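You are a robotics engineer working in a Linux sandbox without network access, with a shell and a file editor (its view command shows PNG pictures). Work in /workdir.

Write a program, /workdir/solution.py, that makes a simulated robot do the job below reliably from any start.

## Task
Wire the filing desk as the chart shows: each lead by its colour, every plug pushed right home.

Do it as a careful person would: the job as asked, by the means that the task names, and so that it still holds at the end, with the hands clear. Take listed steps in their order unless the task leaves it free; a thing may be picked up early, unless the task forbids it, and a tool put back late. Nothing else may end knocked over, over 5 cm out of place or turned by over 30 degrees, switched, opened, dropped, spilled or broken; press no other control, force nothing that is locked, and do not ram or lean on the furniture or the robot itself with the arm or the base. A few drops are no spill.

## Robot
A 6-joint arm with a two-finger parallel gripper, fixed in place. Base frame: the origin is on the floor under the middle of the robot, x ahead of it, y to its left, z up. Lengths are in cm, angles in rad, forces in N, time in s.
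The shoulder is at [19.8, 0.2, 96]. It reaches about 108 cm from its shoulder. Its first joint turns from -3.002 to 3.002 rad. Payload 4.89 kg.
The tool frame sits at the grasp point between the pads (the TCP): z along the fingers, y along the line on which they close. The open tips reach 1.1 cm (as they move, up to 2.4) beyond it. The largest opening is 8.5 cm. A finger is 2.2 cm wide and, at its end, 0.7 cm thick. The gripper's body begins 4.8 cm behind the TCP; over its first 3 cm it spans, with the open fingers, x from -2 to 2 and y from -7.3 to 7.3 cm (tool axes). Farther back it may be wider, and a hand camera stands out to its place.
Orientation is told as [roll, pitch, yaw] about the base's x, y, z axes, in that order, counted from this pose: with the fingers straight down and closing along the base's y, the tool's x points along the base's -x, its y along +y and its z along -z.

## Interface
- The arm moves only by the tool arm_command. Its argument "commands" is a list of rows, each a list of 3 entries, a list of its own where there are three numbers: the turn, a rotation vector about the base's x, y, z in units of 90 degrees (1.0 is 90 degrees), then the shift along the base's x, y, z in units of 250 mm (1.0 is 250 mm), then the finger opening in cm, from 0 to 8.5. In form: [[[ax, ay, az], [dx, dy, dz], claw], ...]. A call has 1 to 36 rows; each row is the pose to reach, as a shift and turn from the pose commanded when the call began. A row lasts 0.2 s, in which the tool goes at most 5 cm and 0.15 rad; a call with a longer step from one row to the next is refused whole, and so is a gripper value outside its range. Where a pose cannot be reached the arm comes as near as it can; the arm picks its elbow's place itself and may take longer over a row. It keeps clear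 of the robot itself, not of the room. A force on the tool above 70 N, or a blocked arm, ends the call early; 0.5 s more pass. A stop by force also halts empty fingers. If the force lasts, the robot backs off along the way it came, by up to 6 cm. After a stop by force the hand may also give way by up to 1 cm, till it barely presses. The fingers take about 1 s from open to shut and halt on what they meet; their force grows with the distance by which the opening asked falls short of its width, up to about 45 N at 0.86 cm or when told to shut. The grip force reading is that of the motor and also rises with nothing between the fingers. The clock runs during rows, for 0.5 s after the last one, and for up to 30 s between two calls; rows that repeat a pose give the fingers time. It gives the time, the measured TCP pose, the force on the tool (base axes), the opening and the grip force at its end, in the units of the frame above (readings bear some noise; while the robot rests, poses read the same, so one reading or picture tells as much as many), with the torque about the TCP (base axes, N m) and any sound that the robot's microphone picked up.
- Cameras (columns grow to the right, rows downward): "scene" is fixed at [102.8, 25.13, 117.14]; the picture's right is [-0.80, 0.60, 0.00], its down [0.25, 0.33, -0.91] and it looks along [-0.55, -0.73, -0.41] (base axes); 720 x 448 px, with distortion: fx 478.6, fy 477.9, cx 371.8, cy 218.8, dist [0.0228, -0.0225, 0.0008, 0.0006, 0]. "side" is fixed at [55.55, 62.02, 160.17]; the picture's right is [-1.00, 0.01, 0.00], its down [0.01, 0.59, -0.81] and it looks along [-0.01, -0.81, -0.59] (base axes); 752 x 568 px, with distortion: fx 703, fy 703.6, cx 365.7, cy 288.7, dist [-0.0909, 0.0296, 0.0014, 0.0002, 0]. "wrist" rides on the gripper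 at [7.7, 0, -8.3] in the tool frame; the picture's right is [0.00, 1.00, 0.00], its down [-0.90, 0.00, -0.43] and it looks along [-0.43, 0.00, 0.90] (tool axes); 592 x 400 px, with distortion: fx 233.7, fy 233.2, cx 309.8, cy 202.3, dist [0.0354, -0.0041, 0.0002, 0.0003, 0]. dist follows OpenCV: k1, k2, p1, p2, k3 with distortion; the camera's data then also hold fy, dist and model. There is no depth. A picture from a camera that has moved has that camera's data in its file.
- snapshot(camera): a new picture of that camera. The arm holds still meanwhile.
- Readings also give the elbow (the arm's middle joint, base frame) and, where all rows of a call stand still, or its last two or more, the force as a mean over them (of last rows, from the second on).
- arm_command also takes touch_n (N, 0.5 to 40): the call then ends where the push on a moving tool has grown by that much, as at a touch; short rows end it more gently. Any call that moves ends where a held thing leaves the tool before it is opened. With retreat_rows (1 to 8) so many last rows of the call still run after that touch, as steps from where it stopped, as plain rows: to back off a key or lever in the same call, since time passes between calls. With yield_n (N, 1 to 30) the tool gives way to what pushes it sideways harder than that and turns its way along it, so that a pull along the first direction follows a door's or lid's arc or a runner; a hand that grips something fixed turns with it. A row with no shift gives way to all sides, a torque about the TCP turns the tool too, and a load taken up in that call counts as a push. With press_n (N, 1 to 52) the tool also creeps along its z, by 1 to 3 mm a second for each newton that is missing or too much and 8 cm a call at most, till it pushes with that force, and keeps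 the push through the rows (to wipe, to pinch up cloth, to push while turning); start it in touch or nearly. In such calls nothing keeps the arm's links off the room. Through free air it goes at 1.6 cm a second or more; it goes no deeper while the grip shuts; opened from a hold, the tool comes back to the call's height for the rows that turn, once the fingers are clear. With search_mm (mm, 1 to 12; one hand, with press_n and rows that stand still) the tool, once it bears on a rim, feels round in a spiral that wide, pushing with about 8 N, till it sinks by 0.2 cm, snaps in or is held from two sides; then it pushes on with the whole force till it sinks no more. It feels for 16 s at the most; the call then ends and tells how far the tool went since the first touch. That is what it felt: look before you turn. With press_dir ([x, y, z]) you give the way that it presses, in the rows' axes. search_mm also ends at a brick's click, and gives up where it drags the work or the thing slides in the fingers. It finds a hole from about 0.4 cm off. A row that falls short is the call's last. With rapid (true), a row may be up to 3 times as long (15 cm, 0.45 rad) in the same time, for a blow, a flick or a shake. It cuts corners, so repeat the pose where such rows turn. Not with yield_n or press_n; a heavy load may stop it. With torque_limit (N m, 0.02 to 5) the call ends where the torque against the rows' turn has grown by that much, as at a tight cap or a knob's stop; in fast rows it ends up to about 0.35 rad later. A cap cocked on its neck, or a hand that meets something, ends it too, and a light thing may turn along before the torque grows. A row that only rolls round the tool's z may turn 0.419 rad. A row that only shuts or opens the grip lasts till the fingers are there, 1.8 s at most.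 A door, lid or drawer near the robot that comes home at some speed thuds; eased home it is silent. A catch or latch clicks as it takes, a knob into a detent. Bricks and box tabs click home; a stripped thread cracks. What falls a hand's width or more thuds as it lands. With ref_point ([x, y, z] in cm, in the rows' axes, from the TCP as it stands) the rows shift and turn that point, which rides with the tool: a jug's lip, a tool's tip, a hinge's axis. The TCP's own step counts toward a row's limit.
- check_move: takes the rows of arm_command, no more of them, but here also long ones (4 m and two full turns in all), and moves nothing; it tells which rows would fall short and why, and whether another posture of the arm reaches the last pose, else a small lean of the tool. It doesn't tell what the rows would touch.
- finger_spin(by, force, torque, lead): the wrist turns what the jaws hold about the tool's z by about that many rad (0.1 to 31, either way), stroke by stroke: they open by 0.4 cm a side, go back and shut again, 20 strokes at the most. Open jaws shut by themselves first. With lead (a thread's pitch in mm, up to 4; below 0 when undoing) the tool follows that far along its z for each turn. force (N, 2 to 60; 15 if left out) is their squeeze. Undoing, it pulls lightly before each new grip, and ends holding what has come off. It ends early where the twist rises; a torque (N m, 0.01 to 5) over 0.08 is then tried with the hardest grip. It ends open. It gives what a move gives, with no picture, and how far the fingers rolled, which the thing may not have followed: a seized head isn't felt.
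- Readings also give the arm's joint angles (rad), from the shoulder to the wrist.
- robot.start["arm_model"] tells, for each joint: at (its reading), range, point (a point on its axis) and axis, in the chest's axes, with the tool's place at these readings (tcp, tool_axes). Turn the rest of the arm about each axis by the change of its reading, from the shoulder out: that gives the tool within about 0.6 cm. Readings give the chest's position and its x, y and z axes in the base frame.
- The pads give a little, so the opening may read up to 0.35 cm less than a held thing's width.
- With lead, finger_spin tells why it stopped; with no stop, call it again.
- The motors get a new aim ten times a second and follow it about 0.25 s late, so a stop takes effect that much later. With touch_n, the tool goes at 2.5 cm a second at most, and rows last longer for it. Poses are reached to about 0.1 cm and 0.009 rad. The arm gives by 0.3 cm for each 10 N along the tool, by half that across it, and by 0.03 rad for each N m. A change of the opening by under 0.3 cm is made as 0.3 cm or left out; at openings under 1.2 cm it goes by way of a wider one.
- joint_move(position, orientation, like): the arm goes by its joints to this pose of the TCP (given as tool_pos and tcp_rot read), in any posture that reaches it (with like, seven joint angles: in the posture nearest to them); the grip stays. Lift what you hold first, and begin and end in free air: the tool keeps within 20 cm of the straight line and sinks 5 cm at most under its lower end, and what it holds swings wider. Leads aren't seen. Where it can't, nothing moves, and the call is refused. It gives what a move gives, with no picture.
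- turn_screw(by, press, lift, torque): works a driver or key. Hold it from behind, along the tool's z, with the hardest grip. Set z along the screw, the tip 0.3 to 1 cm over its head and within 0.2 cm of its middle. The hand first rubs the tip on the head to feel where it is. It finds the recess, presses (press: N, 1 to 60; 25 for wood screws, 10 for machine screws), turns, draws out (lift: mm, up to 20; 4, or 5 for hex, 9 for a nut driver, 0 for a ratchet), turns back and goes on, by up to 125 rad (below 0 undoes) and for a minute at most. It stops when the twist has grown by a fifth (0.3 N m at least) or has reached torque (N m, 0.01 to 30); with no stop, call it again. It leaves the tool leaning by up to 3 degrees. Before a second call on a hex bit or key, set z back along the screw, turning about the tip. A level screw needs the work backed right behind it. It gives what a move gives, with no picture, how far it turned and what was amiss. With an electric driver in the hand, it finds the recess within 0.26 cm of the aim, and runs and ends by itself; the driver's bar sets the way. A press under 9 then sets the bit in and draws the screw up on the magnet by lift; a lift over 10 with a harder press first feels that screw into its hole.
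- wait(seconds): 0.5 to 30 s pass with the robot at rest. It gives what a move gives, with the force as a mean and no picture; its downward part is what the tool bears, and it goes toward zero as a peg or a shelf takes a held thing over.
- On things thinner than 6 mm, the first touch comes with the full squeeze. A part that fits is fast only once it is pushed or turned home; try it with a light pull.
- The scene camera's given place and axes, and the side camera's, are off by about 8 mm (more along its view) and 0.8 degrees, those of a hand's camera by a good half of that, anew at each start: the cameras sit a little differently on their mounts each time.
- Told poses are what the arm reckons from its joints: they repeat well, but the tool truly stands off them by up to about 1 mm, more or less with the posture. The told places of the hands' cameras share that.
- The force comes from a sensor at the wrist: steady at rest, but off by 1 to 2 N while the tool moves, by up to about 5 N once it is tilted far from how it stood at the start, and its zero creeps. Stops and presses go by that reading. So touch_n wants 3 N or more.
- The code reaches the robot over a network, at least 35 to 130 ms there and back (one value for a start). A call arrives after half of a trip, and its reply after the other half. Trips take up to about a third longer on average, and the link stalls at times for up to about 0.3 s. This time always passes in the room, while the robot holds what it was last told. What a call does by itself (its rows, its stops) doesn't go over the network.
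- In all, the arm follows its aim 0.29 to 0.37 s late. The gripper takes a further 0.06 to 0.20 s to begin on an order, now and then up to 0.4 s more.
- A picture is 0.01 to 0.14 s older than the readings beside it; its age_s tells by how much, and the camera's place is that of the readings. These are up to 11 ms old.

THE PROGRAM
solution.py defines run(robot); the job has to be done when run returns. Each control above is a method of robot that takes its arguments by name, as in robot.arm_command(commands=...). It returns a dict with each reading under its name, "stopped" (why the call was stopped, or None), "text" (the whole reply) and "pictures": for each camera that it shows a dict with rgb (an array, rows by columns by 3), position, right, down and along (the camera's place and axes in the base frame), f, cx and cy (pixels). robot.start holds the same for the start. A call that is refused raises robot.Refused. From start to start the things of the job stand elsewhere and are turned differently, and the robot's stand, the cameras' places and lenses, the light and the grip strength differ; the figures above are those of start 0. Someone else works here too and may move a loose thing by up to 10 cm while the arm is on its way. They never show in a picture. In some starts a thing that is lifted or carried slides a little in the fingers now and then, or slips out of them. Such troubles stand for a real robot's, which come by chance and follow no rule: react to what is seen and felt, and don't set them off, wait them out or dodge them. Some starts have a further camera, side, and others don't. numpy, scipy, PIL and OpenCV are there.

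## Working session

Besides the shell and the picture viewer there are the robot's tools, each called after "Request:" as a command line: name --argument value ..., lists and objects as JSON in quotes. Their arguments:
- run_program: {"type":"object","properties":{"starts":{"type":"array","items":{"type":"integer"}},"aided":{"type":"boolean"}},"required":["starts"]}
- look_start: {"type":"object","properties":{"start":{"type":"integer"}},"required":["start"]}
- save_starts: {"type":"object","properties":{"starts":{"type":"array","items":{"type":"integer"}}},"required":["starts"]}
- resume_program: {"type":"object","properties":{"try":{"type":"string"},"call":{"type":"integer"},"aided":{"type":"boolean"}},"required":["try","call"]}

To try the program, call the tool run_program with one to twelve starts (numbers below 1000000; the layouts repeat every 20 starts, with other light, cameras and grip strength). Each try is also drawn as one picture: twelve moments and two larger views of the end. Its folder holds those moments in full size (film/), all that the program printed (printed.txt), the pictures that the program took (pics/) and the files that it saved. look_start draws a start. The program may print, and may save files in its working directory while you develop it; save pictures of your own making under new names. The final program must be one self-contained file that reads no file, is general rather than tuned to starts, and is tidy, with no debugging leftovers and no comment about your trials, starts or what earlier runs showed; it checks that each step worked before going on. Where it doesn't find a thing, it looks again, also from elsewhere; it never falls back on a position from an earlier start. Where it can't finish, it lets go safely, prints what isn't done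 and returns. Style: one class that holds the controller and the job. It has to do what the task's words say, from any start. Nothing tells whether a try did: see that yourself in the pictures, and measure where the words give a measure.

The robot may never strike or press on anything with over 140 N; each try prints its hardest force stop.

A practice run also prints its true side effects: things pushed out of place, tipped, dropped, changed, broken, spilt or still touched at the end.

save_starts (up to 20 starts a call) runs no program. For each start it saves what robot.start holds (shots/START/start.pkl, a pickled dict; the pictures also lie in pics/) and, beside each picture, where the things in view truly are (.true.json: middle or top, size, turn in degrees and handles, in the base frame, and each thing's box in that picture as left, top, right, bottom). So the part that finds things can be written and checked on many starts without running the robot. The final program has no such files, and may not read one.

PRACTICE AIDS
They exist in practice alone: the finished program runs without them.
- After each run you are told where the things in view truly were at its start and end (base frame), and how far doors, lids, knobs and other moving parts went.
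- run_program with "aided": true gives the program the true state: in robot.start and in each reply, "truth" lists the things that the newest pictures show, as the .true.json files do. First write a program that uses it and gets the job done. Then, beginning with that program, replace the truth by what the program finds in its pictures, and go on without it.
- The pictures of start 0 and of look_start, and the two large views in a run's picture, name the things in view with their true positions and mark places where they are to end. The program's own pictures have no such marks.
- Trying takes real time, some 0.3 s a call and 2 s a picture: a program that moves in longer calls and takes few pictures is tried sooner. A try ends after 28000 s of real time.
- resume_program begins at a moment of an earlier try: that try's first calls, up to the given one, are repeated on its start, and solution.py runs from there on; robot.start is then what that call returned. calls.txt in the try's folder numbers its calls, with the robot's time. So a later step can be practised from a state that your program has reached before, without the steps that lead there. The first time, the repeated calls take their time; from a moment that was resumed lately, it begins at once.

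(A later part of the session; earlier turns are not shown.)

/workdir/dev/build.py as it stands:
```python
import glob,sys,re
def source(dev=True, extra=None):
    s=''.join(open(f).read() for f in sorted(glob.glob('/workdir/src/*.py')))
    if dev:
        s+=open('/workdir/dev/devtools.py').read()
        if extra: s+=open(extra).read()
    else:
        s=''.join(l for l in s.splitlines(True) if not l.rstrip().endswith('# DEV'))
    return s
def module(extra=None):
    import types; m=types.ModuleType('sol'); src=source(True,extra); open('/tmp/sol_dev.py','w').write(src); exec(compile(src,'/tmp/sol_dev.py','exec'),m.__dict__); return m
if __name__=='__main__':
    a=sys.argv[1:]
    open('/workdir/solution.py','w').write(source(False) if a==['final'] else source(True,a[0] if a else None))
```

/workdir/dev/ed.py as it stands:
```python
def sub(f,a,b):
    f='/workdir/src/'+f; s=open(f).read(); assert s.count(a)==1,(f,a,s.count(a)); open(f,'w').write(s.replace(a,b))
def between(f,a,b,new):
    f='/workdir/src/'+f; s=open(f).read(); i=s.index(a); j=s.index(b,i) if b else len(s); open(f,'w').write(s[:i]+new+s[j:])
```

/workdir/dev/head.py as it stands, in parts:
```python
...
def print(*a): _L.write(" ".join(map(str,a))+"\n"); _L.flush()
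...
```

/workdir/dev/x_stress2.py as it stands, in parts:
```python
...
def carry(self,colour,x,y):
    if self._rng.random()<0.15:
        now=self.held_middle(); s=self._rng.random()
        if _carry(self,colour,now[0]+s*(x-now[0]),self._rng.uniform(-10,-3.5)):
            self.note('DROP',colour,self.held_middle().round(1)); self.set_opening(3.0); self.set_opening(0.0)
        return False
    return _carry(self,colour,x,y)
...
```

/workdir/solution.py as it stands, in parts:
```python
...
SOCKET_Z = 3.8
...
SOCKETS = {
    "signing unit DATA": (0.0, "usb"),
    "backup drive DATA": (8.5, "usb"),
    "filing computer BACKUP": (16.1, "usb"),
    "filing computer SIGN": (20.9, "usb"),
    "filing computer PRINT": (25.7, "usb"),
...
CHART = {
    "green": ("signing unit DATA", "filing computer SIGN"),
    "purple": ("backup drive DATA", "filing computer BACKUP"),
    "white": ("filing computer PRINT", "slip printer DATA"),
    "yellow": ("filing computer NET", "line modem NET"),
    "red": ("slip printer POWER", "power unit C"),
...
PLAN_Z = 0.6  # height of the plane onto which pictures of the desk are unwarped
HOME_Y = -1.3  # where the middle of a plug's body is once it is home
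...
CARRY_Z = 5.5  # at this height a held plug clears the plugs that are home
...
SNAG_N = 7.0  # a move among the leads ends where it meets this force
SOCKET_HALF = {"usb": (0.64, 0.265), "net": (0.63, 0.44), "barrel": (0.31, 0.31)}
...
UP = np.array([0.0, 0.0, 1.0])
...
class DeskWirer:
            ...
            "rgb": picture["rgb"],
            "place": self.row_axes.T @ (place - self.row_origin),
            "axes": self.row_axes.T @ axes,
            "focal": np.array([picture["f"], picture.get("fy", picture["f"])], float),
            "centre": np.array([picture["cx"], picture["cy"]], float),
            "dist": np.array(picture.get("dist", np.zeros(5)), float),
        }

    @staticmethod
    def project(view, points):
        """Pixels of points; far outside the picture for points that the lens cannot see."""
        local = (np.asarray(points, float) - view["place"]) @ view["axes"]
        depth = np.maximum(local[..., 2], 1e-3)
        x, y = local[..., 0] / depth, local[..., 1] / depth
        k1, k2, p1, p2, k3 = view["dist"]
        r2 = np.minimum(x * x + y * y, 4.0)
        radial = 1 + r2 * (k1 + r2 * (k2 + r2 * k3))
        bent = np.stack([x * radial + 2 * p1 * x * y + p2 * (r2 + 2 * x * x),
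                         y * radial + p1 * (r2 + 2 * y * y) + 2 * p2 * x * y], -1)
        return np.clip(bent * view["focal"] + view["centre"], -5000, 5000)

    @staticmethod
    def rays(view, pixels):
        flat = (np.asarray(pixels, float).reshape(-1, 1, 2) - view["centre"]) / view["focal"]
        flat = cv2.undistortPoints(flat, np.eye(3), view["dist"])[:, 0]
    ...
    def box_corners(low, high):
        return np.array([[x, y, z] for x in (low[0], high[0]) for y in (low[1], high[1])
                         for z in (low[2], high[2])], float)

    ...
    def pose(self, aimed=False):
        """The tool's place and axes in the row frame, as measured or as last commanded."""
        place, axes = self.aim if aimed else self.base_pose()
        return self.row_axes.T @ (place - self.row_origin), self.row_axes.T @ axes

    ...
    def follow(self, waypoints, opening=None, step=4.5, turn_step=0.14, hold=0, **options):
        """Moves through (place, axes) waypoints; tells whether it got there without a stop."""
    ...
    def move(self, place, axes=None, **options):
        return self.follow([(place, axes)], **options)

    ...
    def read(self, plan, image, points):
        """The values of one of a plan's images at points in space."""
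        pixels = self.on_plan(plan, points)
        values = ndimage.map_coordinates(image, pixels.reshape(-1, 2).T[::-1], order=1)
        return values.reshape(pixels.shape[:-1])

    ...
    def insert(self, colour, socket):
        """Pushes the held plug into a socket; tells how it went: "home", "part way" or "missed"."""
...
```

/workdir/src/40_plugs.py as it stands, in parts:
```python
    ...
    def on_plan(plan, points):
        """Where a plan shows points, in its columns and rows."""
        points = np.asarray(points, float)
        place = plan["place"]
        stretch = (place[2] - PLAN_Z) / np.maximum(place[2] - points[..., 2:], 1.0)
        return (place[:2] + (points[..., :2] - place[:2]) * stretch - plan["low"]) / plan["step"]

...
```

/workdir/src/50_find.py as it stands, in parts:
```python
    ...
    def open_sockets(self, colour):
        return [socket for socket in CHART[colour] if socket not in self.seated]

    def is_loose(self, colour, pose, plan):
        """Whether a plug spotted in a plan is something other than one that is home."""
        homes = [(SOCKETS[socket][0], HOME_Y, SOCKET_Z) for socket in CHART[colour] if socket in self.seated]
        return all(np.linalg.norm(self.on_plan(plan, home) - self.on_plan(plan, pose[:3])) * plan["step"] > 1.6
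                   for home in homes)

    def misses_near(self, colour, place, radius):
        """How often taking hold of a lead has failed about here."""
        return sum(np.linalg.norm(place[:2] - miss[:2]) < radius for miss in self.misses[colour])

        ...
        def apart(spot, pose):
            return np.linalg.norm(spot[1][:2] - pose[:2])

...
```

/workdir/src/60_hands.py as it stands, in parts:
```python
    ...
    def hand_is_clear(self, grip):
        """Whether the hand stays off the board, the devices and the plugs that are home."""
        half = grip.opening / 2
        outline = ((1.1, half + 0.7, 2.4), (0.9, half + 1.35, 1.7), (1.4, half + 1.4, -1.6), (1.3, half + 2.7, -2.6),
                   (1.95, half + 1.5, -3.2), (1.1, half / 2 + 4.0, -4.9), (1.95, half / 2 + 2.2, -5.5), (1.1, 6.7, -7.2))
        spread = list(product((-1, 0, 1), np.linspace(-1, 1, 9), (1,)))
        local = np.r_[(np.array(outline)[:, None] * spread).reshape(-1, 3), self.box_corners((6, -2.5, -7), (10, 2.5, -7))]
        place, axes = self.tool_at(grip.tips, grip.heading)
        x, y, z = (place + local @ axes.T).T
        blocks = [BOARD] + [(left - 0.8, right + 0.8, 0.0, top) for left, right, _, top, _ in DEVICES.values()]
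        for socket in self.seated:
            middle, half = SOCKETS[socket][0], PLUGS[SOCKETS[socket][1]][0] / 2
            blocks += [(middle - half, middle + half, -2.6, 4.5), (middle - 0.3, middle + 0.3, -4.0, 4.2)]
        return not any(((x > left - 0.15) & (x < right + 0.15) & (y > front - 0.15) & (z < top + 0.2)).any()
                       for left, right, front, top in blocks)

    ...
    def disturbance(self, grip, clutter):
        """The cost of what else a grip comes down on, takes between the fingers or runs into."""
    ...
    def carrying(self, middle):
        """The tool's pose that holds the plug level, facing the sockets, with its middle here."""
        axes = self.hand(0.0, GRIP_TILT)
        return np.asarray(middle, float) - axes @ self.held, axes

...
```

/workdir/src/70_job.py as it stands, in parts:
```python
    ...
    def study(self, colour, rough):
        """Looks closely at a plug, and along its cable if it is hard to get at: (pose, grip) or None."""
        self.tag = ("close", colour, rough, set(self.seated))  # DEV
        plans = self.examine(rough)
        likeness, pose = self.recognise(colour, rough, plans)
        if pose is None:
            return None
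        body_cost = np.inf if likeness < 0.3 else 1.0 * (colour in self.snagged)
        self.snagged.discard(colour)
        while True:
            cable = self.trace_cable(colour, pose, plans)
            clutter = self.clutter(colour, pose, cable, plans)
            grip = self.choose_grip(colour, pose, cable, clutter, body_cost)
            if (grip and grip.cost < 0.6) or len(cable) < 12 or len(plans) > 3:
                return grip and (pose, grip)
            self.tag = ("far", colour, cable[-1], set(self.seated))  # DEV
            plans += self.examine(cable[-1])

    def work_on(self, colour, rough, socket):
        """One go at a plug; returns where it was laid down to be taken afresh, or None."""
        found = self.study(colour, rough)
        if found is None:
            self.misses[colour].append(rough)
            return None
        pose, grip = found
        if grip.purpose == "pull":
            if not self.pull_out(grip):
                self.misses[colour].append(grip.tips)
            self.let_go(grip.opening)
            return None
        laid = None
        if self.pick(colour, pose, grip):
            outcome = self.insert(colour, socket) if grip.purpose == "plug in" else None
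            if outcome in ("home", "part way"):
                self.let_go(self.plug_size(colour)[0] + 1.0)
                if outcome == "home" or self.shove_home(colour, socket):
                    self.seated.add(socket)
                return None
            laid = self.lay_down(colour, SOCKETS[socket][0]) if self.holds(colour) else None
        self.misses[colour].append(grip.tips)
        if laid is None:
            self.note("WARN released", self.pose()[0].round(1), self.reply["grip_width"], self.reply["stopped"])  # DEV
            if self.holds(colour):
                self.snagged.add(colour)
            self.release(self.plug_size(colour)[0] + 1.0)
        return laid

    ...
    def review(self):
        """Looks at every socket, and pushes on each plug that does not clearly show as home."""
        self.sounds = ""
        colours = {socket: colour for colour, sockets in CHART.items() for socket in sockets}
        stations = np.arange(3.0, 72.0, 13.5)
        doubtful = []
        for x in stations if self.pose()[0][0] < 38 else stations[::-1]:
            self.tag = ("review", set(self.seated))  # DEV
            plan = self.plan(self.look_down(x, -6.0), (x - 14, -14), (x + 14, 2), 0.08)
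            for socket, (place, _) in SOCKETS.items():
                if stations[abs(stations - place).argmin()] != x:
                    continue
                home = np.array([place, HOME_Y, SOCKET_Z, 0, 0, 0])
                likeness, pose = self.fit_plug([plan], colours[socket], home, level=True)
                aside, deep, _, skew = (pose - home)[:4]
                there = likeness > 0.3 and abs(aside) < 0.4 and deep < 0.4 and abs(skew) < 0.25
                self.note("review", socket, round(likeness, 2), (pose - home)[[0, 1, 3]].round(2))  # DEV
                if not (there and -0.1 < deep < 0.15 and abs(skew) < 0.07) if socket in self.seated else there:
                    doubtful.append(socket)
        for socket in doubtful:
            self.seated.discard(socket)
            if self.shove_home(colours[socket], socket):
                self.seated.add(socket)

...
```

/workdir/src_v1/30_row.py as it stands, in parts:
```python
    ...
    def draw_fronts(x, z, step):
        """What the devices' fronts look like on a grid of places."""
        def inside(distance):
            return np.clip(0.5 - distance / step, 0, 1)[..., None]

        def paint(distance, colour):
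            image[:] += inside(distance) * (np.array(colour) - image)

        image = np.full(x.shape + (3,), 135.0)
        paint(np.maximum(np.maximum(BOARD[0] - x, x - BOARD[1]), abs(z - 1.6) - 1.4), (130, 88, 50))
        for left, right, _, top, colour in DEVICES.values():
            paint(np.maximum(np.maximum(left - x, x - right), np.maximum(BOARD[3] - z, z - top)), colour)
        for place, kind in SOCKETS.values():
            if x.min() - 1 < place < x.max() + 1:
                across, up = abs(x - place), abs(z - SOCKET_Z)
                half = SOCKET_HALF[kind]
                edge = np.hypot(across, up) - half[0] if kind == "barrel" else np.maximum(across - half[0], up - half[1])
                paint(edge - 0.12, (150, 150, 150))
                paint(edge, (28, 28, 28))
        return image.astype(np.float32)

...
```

```bash
cd /workdir && cat > /tmp/e1.py <<'EOF'
import sys; sys.path.insert(0,'/workdir/dev')
from ed import *
sub('70_job.py','''        if pose is None:
            return None
        body_cost''','''        if pose is None or any(np.linalg.norm(pose[:3] - self.home(socket)) < 1.2 for socket in CHART[colour]):
            return None
        body_cost''')
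sub('70_job.py','''                    self.seated.add(socket)
                return None
''','''                    self.seated.add(socket)
                else:
                    self.review()
                return None
''')
sub('70_job.py','''                home = np.array([place, HOME_Y, SOCKET_Z, 0, 0, 0])
''','''                home = np.r_[self.home(socket), 0, 0, 0]
''')
sub('50_find.py','''    def is_loose(self, colour, pose, plan):
        """Whether a plug spotted in a plan is something other than one that is home."""
        homes = [(SOCKETS[socket][0], HOME_Y, SOCKET_Z) for socket in CHART[colour] if socket in self.seated]
''','''    @staticmethod
    def home(socket):
        """Where the middle of a plug is once it is home."""
        return np.array([SOCKETS[socket][0], HOME_Y, SOCKET_Z])

    def is_loose(self, colour, pose, plan):
        """Whether a plug spotted in a plan is something other than one that is home."""
        homes = [self.home(socket) for socket in CHART[colour] if socket in self.seated]
''')
EOF
python3 /tmp/e1.py && python3 dev/build.py final && awk 'length>120{print FILENAME":"FNR": "length}' solution.py; wc -l solution.py; python3 - <<'EOF'
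import ast,re
s=open('/workdir/solution.py').read()
t=ast.parse(s)
names=[n.targets[0].id for n in t.body if isinstance(n,ast.Assign)]
for n in names:
    if len(re.findall(r'\b'+n+r'\b',s))<2: print('unused const',n)
for c in [n for n in t.body if isinstance(n,ast.ClassDef)]:
    for f in c.body:
        if isinstance(f,ast.FunctionDef):
            if len(re.findall(r'\b'+f.name+r'\b',s))<2: print('unused fn',f.name)
            st={n.id for n in ast.walk(f) if isinstance(n,ast.Name) and isinstance(n.ctx,ast.Store)}
            ld={n.id for n in ast.walk(f) if isinstance(n,ast.Name) and isinstance(n.ctx,ast.Load)}
            ar={a.arg for a in f.args.args}
            u=(st|ar)-ld-{'_','self'}
            if u: print(f.name,u)
print(re.findall(r'self\.(?:note|trace|keep|tag)\b',s))
EOF
python3 -m pyflakes solution.py 2>&1 | head
```

```text
solution.py:333: 121
solution.py:524: 121
solution.py:561: 121
solution.py:577: 121
solution.py:728: 122
solution.py:748: 124
solution.py:790: 127
solution.py:794: 127
solution.py:796: 132
solution.py:815: 121
solution.py:817: 123
solution.py:877: 129
solution.py:926: 122
solution.py:997: 121
solution.py:1012: 124
solution.py:1032: 129
1177 solution.py
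[]
python3.13: No module named pyflakes
```

```bash
cd /workdir && awk 'length>120{print FNR": "$0}' solution.py; grep -n "#" solution.py
```

```text
333:                 edge = np.hypot(across, up) - half[0] if kind == "barrel" else np.maximum(across - half[0], up - half[1])
524:         sharp = ndimage.binary_dilation((edges > 1.09) & (bright > 0.5), iterations=round(1.0 / step), mask=bright > 0.5)
561:         labels, count = ndimage.label((solid > 0.45) & (solid == ndimage.maximum_filter(solid, int(1.1 / plan["step"]))))
577:             scores = self.read(plan, found, np.stack([places.real, places.imag, 0 * places.real + PLAN_Z], -1)) @ weights
728:             if all(sum(spot[0] > 0.72 for spot in spots[colour]) == len(self.open_sockets(colour)) for colour in colours):
748:                  if spot[0] > 0.45 and apart(spot, rough) < 3.5 and self.is_loose(colour, spot[1], plan)] for plan in plans]
790:             line = cv2.polylines(np.ones(body.shape, np.uint8), [self.on_plan(plan, cable).round().astype(np.int32)], False, 0)
794:             foreign = {"white": (outside if colour == "black" else metal) > 0.25, "black": metal > 0.25, colour: outside > 0.3}
796:         sightings = sum(np.array([self.read(plan, found, points) > 0.5 for found in maps], int) for plan, maps in zip(plans, views))
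815:                    (1.95, half + 1.5, -3.2), (1.1, half / 2 + 4.0, -4.9), (1.95, half / 2 + 2.2, -5.5), (1.1, 6.7, -7.2))
817:         local = np.r_[(np.array(outline)[:, None] * spread).reshape(-1, 3), self.box_corners((6, -2.5, -7), (10, 2.5, -7))]
877:         grips = [grip._replace(cost=grip.cost + self.disturbance(grip, clutter) + 0.2 * self.misses_near(colour, grip.tips, 0.8))
926:         if self.follow([(place, None), (first, None), (last, turned), (last - 0.5 * UP, None)], step=0.5, touch_n=SNAG_N):
997:         if not (self.carry(colour, near, -8.0) and self.move(*self.carrying((near, -6.0, 9.0)), hold=1, touch_n=SNAG_N)):
1012:         if not self.follow([self.carrying((x, y, CARRY_Z)), self.carrying((x, y, height + 1.5))], step=1.0, touch_n=SNAG_N):
1032:         course = np.c_[left + (right - left) * (share - 0.1 * np.sin(2 * np.pi * share)), -1 - 11 * np.sin(np.pi * share) ** 0.8]
15:# name: left edge, right edge, depth, height of the top, colour of the front
24:BOARD = (-6.1, 79.3, -0.4, 1.5)  # left edge, right edge, front edge, thickness
26:# name: place along the row, kind
52:DESK = (-13.0, 86.0, -25.3)  # left edge, right edge, front edge
54:# kind: the body's width, height and length, and the length of the metal tip
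56:BOOT = (1.0, 0.36, 0.22)  # length, and radius at the body and at the cable
58:PLAN_Z = 0.6  # height of the plane onto which pictures of the desk are unwarped
59:HOME_Y = -1.3  # where the middle of a plug's body is once it is home
61:HOVER_Z = 13.5  # at this height of the tool the fingers clear the devices
62:CARRY_Z = 5.5  # at this height a held plug clears the plugs that are home
66:SNAG_N = 7.0  # a move among the leads ends where it meets this force
73:# purpose: "plug in" or "move" by the plug's body, or "pull" by its cable along a path
84:    # ---------------------------------------------------------------- cameras
136:    # ----------------------------------------------------------------- motion
252:    # ------------------------------------------------------- the row of devices
467:    # ---------------------------------------------------------- leads and plugs
611:            low[2] = half[2] / 2  # its shaded sides are as grey as the desk
679:    # ---------------------------------------------------------- finding the plugs
799:    # ------------------------------------------------------------ handling a plug
1026:    # -------------------------------------------------------------------- the job
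```

```bash
cd /workdir && cat > /tmp/e2.py <<'EOF'
import sys; sys.path.insert(0,'/workdir/dev')
from ed import *
sub('30_row.py','''                half = SOCKET_HALF[kind]
                edge = np.hypot(across, up) - half[0] if kind == "barrel" else np.maximum(across - half[0], up - half[1])
''','''                wide, high = SOCKET_HALF[kind]
                edge = np.hypot(across, up) - wide if kind == "barrel" else np.maximum(across - wide, up - high)
''')
sub('40_plugs.py','''        sharp = ndimage.binary_dilation((edges > 1.09) & (bright > 0.5), iterations=round(1.0 / step), mask=bright > 0.5)
''','''        pale = bright > 0.5
        sharp = ndimage.binary_dilation((edges > 1.09) & pale, iterations=round(1.0 / step), mask=pale)
''')
sub('40_plugs.py','''        labels, count = ndimage.label((solid > 0.45) & (solid == ndimage.maximum_filter(solid, int(1.1 / plan["step"]))))
''','''        highest = ndimage.maximum_filter(solid, int(1.1 / plan["step"]))
        labels, count = ndimage.label((solid > 0.45) & (solid == highest))
''')
sub('40_plugs.py','''            scores = self.read(plan, found, np.stack([places.real, places.imag, 0 * places.real + PLAN_Z], -1)) @ weights
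''','''            points = np.stack([places.real, places.imag, np.full(places.shape, PLAN_Z)], -1)
            scores = self.read(plan, found, points) @ weights
''')
sub('50_find.py','''            if all(sum(spot[0] > 0.72 for spot in spots[colour]) == len(self.open_sockets(colour)) for colour in colours):
''','''            if all(sum(score > 0.72 for score, _ in spots[c]) == len(self.open_sockets(c)) for c in colours):
''')
sub('50_find.py','''                 if spot[0] > 0.45 and apart(spot, rough) < 3.5 and self.is_loose(colour, spot[1], plan)] for plan in plans]
''','''                 if spot[0] > 0.45 and apart(spot, rough) < 3.5 and self.is_loose(colour, spot[1], plan)]
                for plan in plans]
''')
sub('50_find.py','''            line = cv2.polylines(np.ones(body.shape, np.uint8), [self.on_plan(plan, cable).round().astype(np.int32)], False, 0)
''','''            course = self.on_plan(plan, cable).round().astype(np.int32)
            line = cv2.polylines(np.ones(body.shape, np.uint8), [course], False, 0)
''')
sub('50_find.py','''            foreign = {"white": (outside if colour == "black" else metal) > 0.25, "black": metal > 0.25, colour: outside > 0.3}
''','''            foreign = {"white": (outside if colour == "black" else metal) > 0.25, "black": metal > 0.25}
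            foreign[colour] = outside > 0.3
''')
sub('50_find.py','''        sightings = sum(np.array([self.read(plan, found, points) > 0.5 for found in maps], int) for plan, maps in zip(plans, views))
''','''        sightings = sum(np.array([self.read(plan, found, points) > 0.5 for found in maps], int)
                        for plan, maps in zip(plans, views))
''')
sub('60_hands.py','''        outline = ((1.1, half + 0.7, 2.4), (0.9, half + 1.35, 1.7), (1.4, half + 1.4, -1.6), (1.3, half + 2.7, -2.6),
                   (1.95, half + 1.5, -3.2), (1.1, half / 2 + 4.0, -4.9), (1.95, half / 2 + 2.2, -5.5), (1.1, 6.7, -7.2))
        spread = list(product((-1, 0, 1), np.linspace(-1, 1, 9), (1,)))
        local = np.r_[(np.array(outline)[:, None] * spread).reshape(-1, 3), self.box_corners((6, -2.5, -7), (10, 2.5, -7))]
''','''        outline = np.array([(1.1, half + 0.7, 2.4), (0.9, half + 1.35, 1.7), (1.4, half + 1.4, -1.6),
                            (1.3, half + 2.7, -2.6), (1.95, half + 1.5, -3.2), (1.1, half / 2 + 4.0, -4.9),
                            (1.95, half / 2 + 2.2, -5.5), (1.1, 6.7, -7.2)])
        spread = list(product((-1, 0, 1), np.linspace(-1, 1, 9), (1,)))
        camera = self.box_corners((6, -2.5, -7), (10, 2.5, -7))
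        local = np.r_[(outline[:, None] * spread).reshape(-1, 3), camera]
''')
sub('60_hands.py','''        grips = [grip._replace(cost=grip.cost + self.disturbance(grip, clutter) + 0.2 * self.misses_near(colour, grip.tips, 0.8))
''','''        grips = [grip._replace(cost=grip.cost + self.disturbance(grip, clutter)
                               + 0.2 * self.misses_near(colour, grip.tips, 0.8))
''')
sub('60_hands.py','''        if self.follow([(place, None), (first, None), (last, turned), (last - 0.5 * UP, None)], step=0.5, touch_n=SNAG_N):
''','''        waypoints = [(place, None), (first, None), (last, turned), (last - 0.5 * UP, None)]
        if self.follow(waypoints, step=0.5, touch_n=SNAG_N):
''')
sub('60_hands.py','''        if not (self.carry(colour, near, -8.0) and self.move(*self.carrying((near, -6.0, 9.0)), hold=1, touch_n=SNAG_N)):
''','''        lookout = self.carrying((near, -6.0, 9.0))
        if not (self.carry(colour, near, -8.0) and self.move(*lookout, hold=1, touch_n=SNAG_N)):
''')
sub('60_hands.py','''        if not self.follow([self.carrying((x, y, CARRY_Z)), self.carrying((x, y, height + 1.5))], step=1.0, touch_n=SNAG_N):
''','''        if not self.follow([self.carrying((x, y, z)) for z in (CARRY_Z, height + 1.5)], step=1.0, touch_n=SNAG_N):
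''')
sub('70_job.py','''        course = np.c_[left + (right - left) * (share - 0.1 * np.sin(2 * np.pi * share)), -1 - 11 * np.sin(np.pi * share) ** 0.8]
''','''        course = np.c_[left + (right - left) * (share - 0.1 * np.sin(2 * np.pi * share)),
                       -1 - 11 * np.sin(np.pi * share) ** 0.8]
''')
EOF
python3 /tmp/e2.py && python3 dev/build.py final && awk 'length>120{print FNR": "$0}' solution.py; python3 -c "import ast;ast.parse(open('/workdir/solution.py').read())"; python3 dev/build.py dev/x_stress2.py
```

```text
(no output)
```

Request:
run_program --starts '[170,171,174,181]'

```text
start 170: the program ran to its end; ended at 1072 s after 777 calls; force stops 0; side effects: none; picture: runs/021_start170/film.png
truly, at the start (base frame, cm): green lead middle [16.0, 64.0, 72.7]; green plug middle [21.3, 72.7, 73.0], turned -44.0 degrees; green plug middle [24.7, 67.1, 73.0], turned -47.0 degrees; purple lead middle [16.8, 77.9, 72.8]; purple plug middle [20.4, 86.3, 73.0], turned -39.0 degrees; purple plug middle [24.3, 83.1, 73.0], turned -39.0 degrees; white lead middle [26.9, 60.8, 72.8]; white plug middle [33.8, 67.1, 73.0], turned -61.0 degrees; white plug middle [36.1, 62.3, 73.0], turned -65.0 degrees; yellow lead middle [56.6, 31.6, 72.7]; yellow plug middle [59.8, 45.4, 73.1], turned -52.0 degrees; yellow plug middle [70.9, 31.2, 73.1], turned -52.0 degrees; red lead middle [44.0, 46.3, 72.8]; red plug middle [50.6, 52.6, 73.1], turned -59.0 degrees; red plug middle [53.1, 48.3, 73.1], turned -61.0 degrees; black lead middle [35.4, 52.0, 72.8]
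truly, at the end (base frame, cm): green lead middle [28.6, 71.8, 74.8]; green plug middle [26.2, 84.4, 76.3], turned -45.0 degrees; green plug middle [41.0, 69.6, 76.3], turned -45.0 degrees; purple lead middle [29.0, 69.5, 74.7]; purple plug middle [32.2, 78.4, 76.3], turned -45.0 degrees; purple plug middle [37.6, 73.0, 76.3], turned -45.0 degrees; white lead middle [44.8, 54.7, 74.8]; white plug middle [44.4, 66.2, 76.3], turned -45.0 degrees; white plug middle [56.1, 54.5, 76.3], turned -45.0 degrees; yellow lead middle [57.9, 41.9, 74.4]; yellow plug middle [51.3, 59.6, 76.3], turned -45.0 degrees; yellow plug middle [74.8, 36.1, 76.3], turned -46.0 degrees; red lead middle [59.0, 40.6, 74.4]; red plug middle [59.9, 50.8, 76.3], turned -45.0 degrees; red plug middle [70.3, 40.4, 76.3], turned -46.0 degrees; black lead middle [50.6, 49.1, 74.7]

start 171: the program ran to its end; ended at 1287 s after 919 calls; force stops 0; side effects: none; picture: runs/021_start171/film.png
truly, at the start (base frame, cm): green lead middle [28.6, 67.1, 73.2]; green plug middle [36.9, 72.1, 73.0], turned -80.0 degrees; green plug middle [38.0, 65.7, 73.0], turned -80.0 degrees; purple lead middle [23.7, 58.1, 72.8]; purple plug middle [27.2, 66.6, 73.0], turned -38.0 degrees; purple plug middle [31.1, 63.5, 73.0], turned -38.0 degrees; white lead middle [37.5, 55.7, 72.8]; white plug middle [42.8, 63.4, 73.0], turned -52.0 degrees; white plug middle [46.2, 59.0, 73.0], turned -52.0 degrees; yellow lead middle [64.8, 21.1, 72.7]; yellow plug middle [64.7, 35.3, 73.1], turned -39.0 degrees; yellow plug middle [78.8, 24.1, 73.1], turned -39.0 degrees; red lead middle [56.6, 34.1, 72.8]; red plug middle [57.4, 43.4, 73.1], turned -21.0 degrees; red plug middle [62.3, 41.5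, 73.1], turned -21.0 degrees; black lead middle [47.1, 43.6, 72.8]
truly, at the end (base frame, cm): green lead middle [35.7, 64.7, 74.9]; green plug middle [33.3, 77.3, 76.3], turned -45.0 degrees; green plug middle [48.1, 62.5, 76.3], turned -45.0 degrees; purple lead middle [36.1, 62.3, 74.9]; purple plug middle [39.3, 71.3, 76.3], turned -45.0 degrees; purple plug middle [44.7, 65.9, 76.3], turned -45.0 degrees; white lead middle [51.9, 47.7, 74.5]; white plug middle [51.5, 59.2, 76.3], turned -45.0 degrees; white plug middle [63.2, 47.4, 76.3], turned -45.0 degrees; yellow lead middle [64.5, 35.6, 74.5]; yellow plug middle [58.4, 52.5, 76.3], turned -45.0 degrees; yellow plug middle [81.9, 29.0, 76.3], turned -46.0 degrees; red lead middle [66.5, 32.7, 74.8]; red plug middle [66.9, 43.7, 76.3], turned -44.0 degrees; red plug middle [77.4, 33.3, 76.3], turned -45.0 degrees; black lead middle [57.5, 42.4, 74.9]

start 174: the program ran to its end; ended at 1012 s after 667 calls; force stops 0; side effects: none; picture: runs/021_start174/film.png
truly, at the start (base frame, cm): green lead middle [46.1, 44.8, 72.7]; green plug middle [54.8, 49.1, 73.0], turned -83.0 degrees; green plug middle [55.6, 42.7, 73.0], turned -83.0 degrees; purple lead middle [48.7, 60.5, 72.8]; purple plug middle [56.1, 66.1, 73.0], turned -69.0 degrees; purple plug middle [57.9, 61.4, 73.0], turned -69.0 degrees; white lead middle [59.6, 47.8, 73.1]; white plug middle [67.0, 51.3, 73.0], turned -85.0 degrees; white plug middle [67.4, 45.8, 73.0], turned -86.0 degrees; yellow lead middle [53.3, -1.2, 72.7]; yellow plug middle [63.4, 8.4, 73.1], turned -85.0 degrees; yellow plug middle [65.1, -9.5, 73.1], turned -85.0 degrees; red lead middle [56.2, 19.1, 72.8]; red plug middle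 [65.1, 21.4, 73.1], turned -92.0 degrees; red plug middle [65.0, 16.2, 73.1], turned -92.0 degrees; black lead middle [48.3, 29.1, 72.7]
truly, at the end (base frame, cm): green lead middle [60.9, 50.8, 75.2]; green plug middle [68.3, 61.1, 76.3], turned -89.0 degrees; green plug middle [68.3, 40.2, 76.3], turned -90.0 degrees; purple lead middle [59.7, 48.5, 74.5]; purple plug middle [68.3, 52.6, 76.3], turned -90.0 degrees; purple plug middle [68.3, 45.0, 76.3], turned -90.0 degrees; white lead middle [60.9, 26.7, 74.7]; white plug middle [68.3, 35.4, 76.3], turned -90.0 degrees; white plug middle [68.3, 18.8, 76.3], turned -90.0 degrees; yellow lead middle [60.6, 9.1, 74.7]; yellow plug middle [68.4, 25.8, 76.3], turned -89.0 degrees; yellow plug middle [68.4, -7.4, 76.3], turned -91.0 degrees; red lead middle [60.3, 5.8, 74.5]; red plug middle [68.3, 13.6, 76.3], turned -90.0 degrees; red plug middle [68.3, -1.2, 76.3], turned -91.0 degrees; black lead middle [60.4, 18.8, 74.9]

start 181: the program ran to its end; ended at 1206 s after 833 calls; force stops 0; side effects: none; picture: runs/021_start181/film.png
truly, at the start (base frame, cm): green lead middle [37.4, 43.8, 72.9]; green plug middle [40.0, 53.2, 73.0], turned -35.0 degrees; green plug middle [45.4, 49.4, 73.1], turned -35.0 degrees; purple lead middle [39.6, 57.2, 72.8]; purple plug middle [45.3, 64.1, 73.0], turned -49.0 degrees; purple plug middle [48.5, 60.3, 73.0], turned -49.0 degrees; white lead middle [45.0, 48.1, 72.8]; white plug middle [50.0, 56.1, 73.0], turned -49.0 degrees; white plug middle [53.6, 51.9, 73.0], turned -49.0 degrees; yellow lead middle [71.1, 18.5, 72.7]; yellow plug middle [74.7, 32.3, 73.1], turned -53.0 degrees; yellow plug middle [85.4, 17.8, 73.1], turned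 -53.0 degrees; red lead middle [44.3, 35.5, 72.9]; red plug middle [51.9, 40.8, 73.1], turned -72.0 degrees; red plug middle [53.6, 35.8, 73.1], turned -71.0 degrees; black lead middle [51.8, 38.3, 72.8]
truly, at the end (base frame, cm): green lead middle [42.8, 57.7, 74.7]; green plug middle [40.4, 70.3, 76.3], turned -45.0 degrees; green plug middle [55.2, 55.5, 76.3], turned -45.0 degrees; purple lead middle [42.4, 56.1, 74.7]; purple plug middle [46.4, 64.2, 76.3], turned -45.0 degrees; purple plug middle [51.8, 58.9, 76.3], turned -45.0 degrees; white lead middle [58.9, 40.8, 74.5]; white plug middle [58.6, 52.1, 76.3], turned -45.0 degrees; white plug middle [70.3, 40.3, 76.3], turned -45.0 degrees; yellow lead middle [71.9, 28.3, 74.1]; yellow plug middle [65.5, 45.4, 76.3], turned -44.0 degrees; yellow plug middle [89.0, 21.9, 76.3], turned -45.0 degrees; red lead middle [72.9, 26.8, 74.9]; red plug middle [74.0, 36.7, 76.3], turned -45.0 degrees; red plug middle [84.4, 26.2, 76.3], turned -48.0 degrees; black lead middle [65.1, 34.6, 74.2]
```

```bash
cd /workdir && for s in 170 171 174 181; do cat runs/021_start$s/printed.txt; python3 dev/lg.py 021_start$s | grep -v -E " review | push | close | gripped " | cut -c1-150; done
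```

```text
== 021_start170
  ok: green
 118.9 c92 STUCK signing unit DATA
 148.6 c118 shove green signing unit DATA 0.03 [5.5 -32.9 6.1] 0.79 True
 154.7 c121 PLUG green signing unit DATA True
 189.5 c150 DROP red [47.3 -7.4 5.5]
 192.3 c152 WARN released [47.3 -8.3 7.7] 0.0 None
 196.8 c154 PLUG red power unit C False
  ok: red red black black
 425.4 c311 lay down yellow 36.8 -5.5 2.6
 458.1 c331 DROP yellow [35.3 -7.3 5.5]
 460.9 c333 WARN released [35.3 -8.2 7.9] 0.0 None
 465.1 c335 PLUG yellow filing computer NET False
  ok: yellow
 541.9 c396 lay down yellow 37.3 -6.0 2.6
 626.9 c463 shove yellow filing computer NET 0.01 [3.4 -33.7 7.9] 0.79 True
 632.9 c466 PLUG yellow filing computer NET True
 669.6 c492 DROP orange [70.5 -9.7 5.5]
 672.4 c494 WARN released [70.5 -10.6 7.7] 0.0 None
 676.9 c496 PLUG orange power unit B False
  ok: orange orange white white
 898.1 c653 pinched 0.29 0.45 [0.04 -8.66 0.16] 0.08
 909.7 c656 PLUG purple filing computer BACKUP False
  ok: purple purple
1027.4 c746 shove white filing computer PRINT 0.03 [4.5 -31.6 7.1] 0.79 True
1045.3 c759 shove black filing computer POWER 0.02 [1.6 -33.6 8.7] 0.94 True
1063.2 c772 shove white slip printer DATA 0.02 [2.2 -32.3 9.4] 0.86 True
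end 1072.0
== 021_start171
 57.7 c52 DROP yellow [47.3 -7.9 5.5]
 60.3 c54 WARN released [47.2 -8.8 7.6] 0.0 None
 64.7 c56 PLUG yellow filing computer NET False
 88.5 c76 DROP yellow [48.6 -7.2 5.5]
 91.1 c78 WARN released [48.6 -8. 7.5] 0.0 None
 95.7 c80 PLUG yellow filing computer NET False
 120.5 c100 DROP yellow [47.6 -6.5 5.5]
 123.3 c102 WARN released [47.6 -7.6 7.6] 0.0 None
 127.6 c104 PLUG yellow filing computer NET False
  ok: yellow
 194.2 c159 pinched 0.29 0.65 [52.49 -19.36 0.16] 1.52
 205.3 c162 PLUG yellow filing computer NET False
 278.8 c216 PLUG white slip printer DATA True
  ok: white
 356.6 c275 DROP orange [72.8 -6.5 5.5]
 359.2 c277 WARN released [72.8 -7.3 7.7] 0.0 None
 363.5 c279 PLUG orange power unit B False
 404.6 c309 STUCK power unit B
 435.2 c335 shove orange power unit B 0.03 [-1.5 -31.8 7.4] 0.8 True
 453.8 c348 shove white slip printer DATA 0.01 [-1.6 -35.9 8.2] 0.91 True
 472.3 c361 shove white filing computer PRINT -0.01 [-0.2 -35.6 7.4] 0.83 True
 478.3 c364 PLUG orange power unit B True
  ok: orange red
 605.1 c452 DROP red [47.5 -6.4 5.5]
 607.9 c454 WARN released [47.5 -7.2 7.7] 0.0 None
 612.2 c456 PLUG red slip printer POWER False
  ok: red green green
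 785.9 c582 DROP black [40.5 -3.9 5.5]
 788.6 c584 WARN released [40.5 -4.8 7.7] 0.0 None
 793.2 c586 PLUG black power unit A False
 806.7 c597 pinched 0.24 0.51 [39.86 -13.72 0.16] -0.07
 818.2 c600 PLUG black power unit A False
  ok: black
 880.7 c642 pinched 0.24 0.56 [38.24 -14.61 0.16] 1.04
 891.3 c645 PLUG black filing computer POWER False
  ok: black
 957.5 c690 pinched 0.29 0.46 [10.31 -16.13 0.16] 0.05
 968.2 c693 PLUG purple filing computer BACKUP False
  ok: purple purple
1081.9 c772 pinched 0.24 0.47 [54.61 -16.08 0.16] 0.49
1092.1 c775 PLUG yellow filing computer NET False
1123.7 c792 DROP yellow [35.4 -3.9 5.5]
1126.5 c794 WARN released [35.4 -4.8 7.7] 0.0 None
1130.8 c796 PLUG yellow filing computer NET False
  ok: yellow
1207.8 c862 shove purple backup drive DATA -0.02 [2.7 -36.3 10.5] 0.8 True
1225.7 c875 shove green filing computer SIGN -0.04 [0.2 -31.4 8.2] 0.91 True
1243.2 c888 shove white filing computer PRINT -0.01 [-0.5 -34.1 6.7] 0.83 True
1260.9 c901 shove yellow filing computer NET -0.01 [-1.4 -32.7 7.2] 0.88 True
1278.8 c914 shove white slip printer DATA 0.0 [0.5 -33.2 7.9] 0.8 True
end 1287.4
== 021_start174
  ok: yellow yellow
 161.1 c125 pinched 0.28 0.42 [9.13 -12.89 0.16] 1.11
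 171.4 c128 PLUG white filing computer PRINT False
  ok: white white purple
 403.5 c280 STUCK backup drive DATA
 435.4 c305 shove purple backup drive DATA -0.04 [5.7 -33.7 6.3] 0.8 True
 455.1 c318 shove white filing computer PRINT -0.02 [2.4 -31.4 5.7] 0.8 True
 474.7 c331 shove white slip printer DATA -0.0 [1.2 -31.7 7.4] 0.92 True
 481.0 c334 PLUG purple backup drive DATA True
  ok: orange orange red red
 738.2 c499 pinched 0.68 0.46 [12.91 -17.55 0.16] 0.32
 749.2 c502 PLUG green signing unit DATA False
  ok: green green black black
 982.4 c649 shove white filing computer PRINT -0.05 [4.3 -32.5 6.3] 0.8 True
1002.2 c662 shove white slip printer DATA -0.0 [3.7 -33.5 8.4] 0.8 True
end 1011.9
== 021_start181
  ok: yellow
 122.0 c103 STUCK line modem NET
 151.9 c129 shove yellow line modem NET 0.03 [-2.4 -35. 6. ] 0.8 True
 157.9 c132 PLUG yellow line modem NET True
 186.7 c154 DROP purple [14.9 -8.2 5.5]
 189.3 c156 WARN released [14.9 -9. 7.7] 0.0 None
 193.6 c158 PLUG purple filing computer BACKUP False
  ok: purple
 258.7 c204 lay down purple 13.600000000000001 -8.0 2.6
 295.7 c225 DROP purple [14. -8.5 5.5]
 298.3 c227 WARN released [14. -9.7 7.6] 0.0 None
 302.9 c229 PLUG purple filing computer BACKUP False
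 325.3 c245 lay down purple 12.100000000000001 -6.0 2.6
 378.1 c277 PLUG purple filing computer BACKUP True
  ok: black black
 498.6 c360 pinched 0.24 0.42 [42.68 -13.55 0.16] -0.09
 508.9 c363 PLUG red power unit C False
  ok: red
 574.4 c406 pinched 0.32 0.47 [48.35 -13.91 0.16] 1.28
 584.2 c409 PLUG red slip printer POWER False
 599.2 c420 pinched 0.2 0.52 [50.51 -12.19 0.37] 0.64
 609.6 c423 PLUG red slip printer POWER False
 637.2 c440 DROP red [50.9 -7.9 5.6]
 640.2 c442 WARN released [50.9 -8.8 7.7] 0.0 None
 644.6 c444 PLUG red slip printer POWER False
 711.0 c499 PLUG orange power unit B True
  ok: orange white
 837.1 c583 DROP white [23.1 -9.2 5.5]
 839.9 c585 WARN released [23.1 -10. 7.7] 0.0 None
 844.2 c587 PLUG white filing computer PRINT False
 869.1 c605 DROP white [25. -4.4 5.5]
 871.7 c607 WARN released [25. -5.2 7.7] 0.0 None
 876.0 c609 PLUG white filing computer PRINT False
  ok: white
 935.9 c656 pinched 0.32 0.46 [12.46 -16.71 0.16] 0.25
 946.9 c659 PLUG green signing unit DATA False
  ok: green
1023.3 c707 lay down green 20.9 -8.0 2.6
1076.6 c741 PLUG green filing computer SIGN True
1093.8 c757 pinched 0.24 0.52 [53.13 -15.02 0.16] 0.7
1106.2 c761 PLUG red slip printer POWER False
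  ok: red
1178.4 c815 shove white slip printer DATA 0.0 [-0.4 -38.2 8.8] 0.8 True
1197.2 c828 shove white filing computer PRINT 0.01 [1.4 -33.9 8.9] 0.8 True
end 1206.0
```

View /workdir/runs/021_start171/film.png

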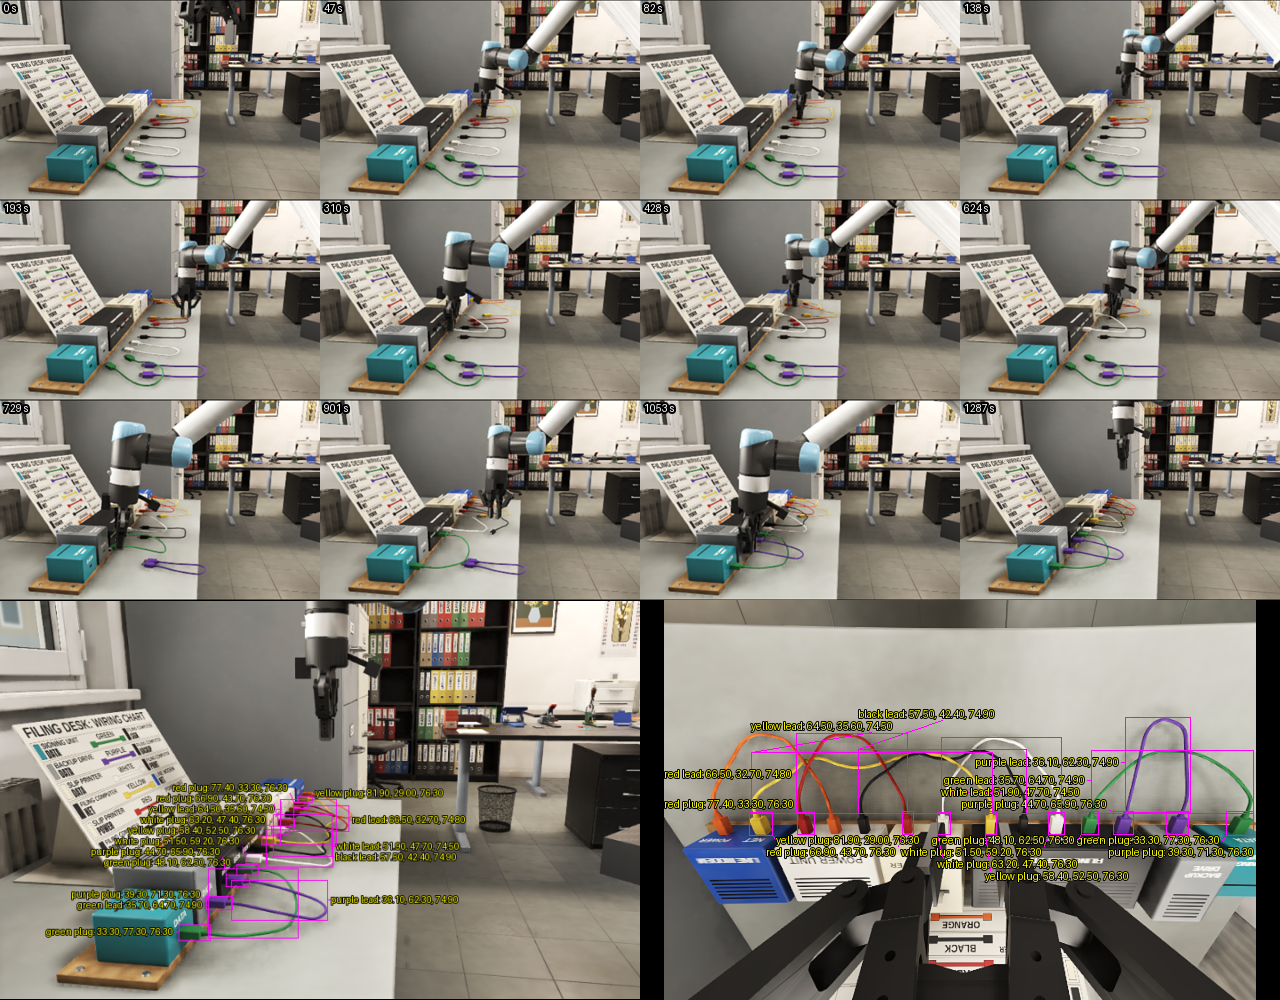

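```bash
cd /workdir && python3 dev/build.py final && cp solution.py dev/final_v1.py && grep -c DEV solution.py; grep -nE "open\(|pickle|truth|import " solution.py
```

```text
7
6:from collections import Counter, defaultdict, namedtuple
7:from itertools import permutations, product
9:import cv2
10:import numpy as np
11:from scipy import ndimage
12:from scipy.optimize import least_squares
13:from scipy.spatial.transform import Rotation
```

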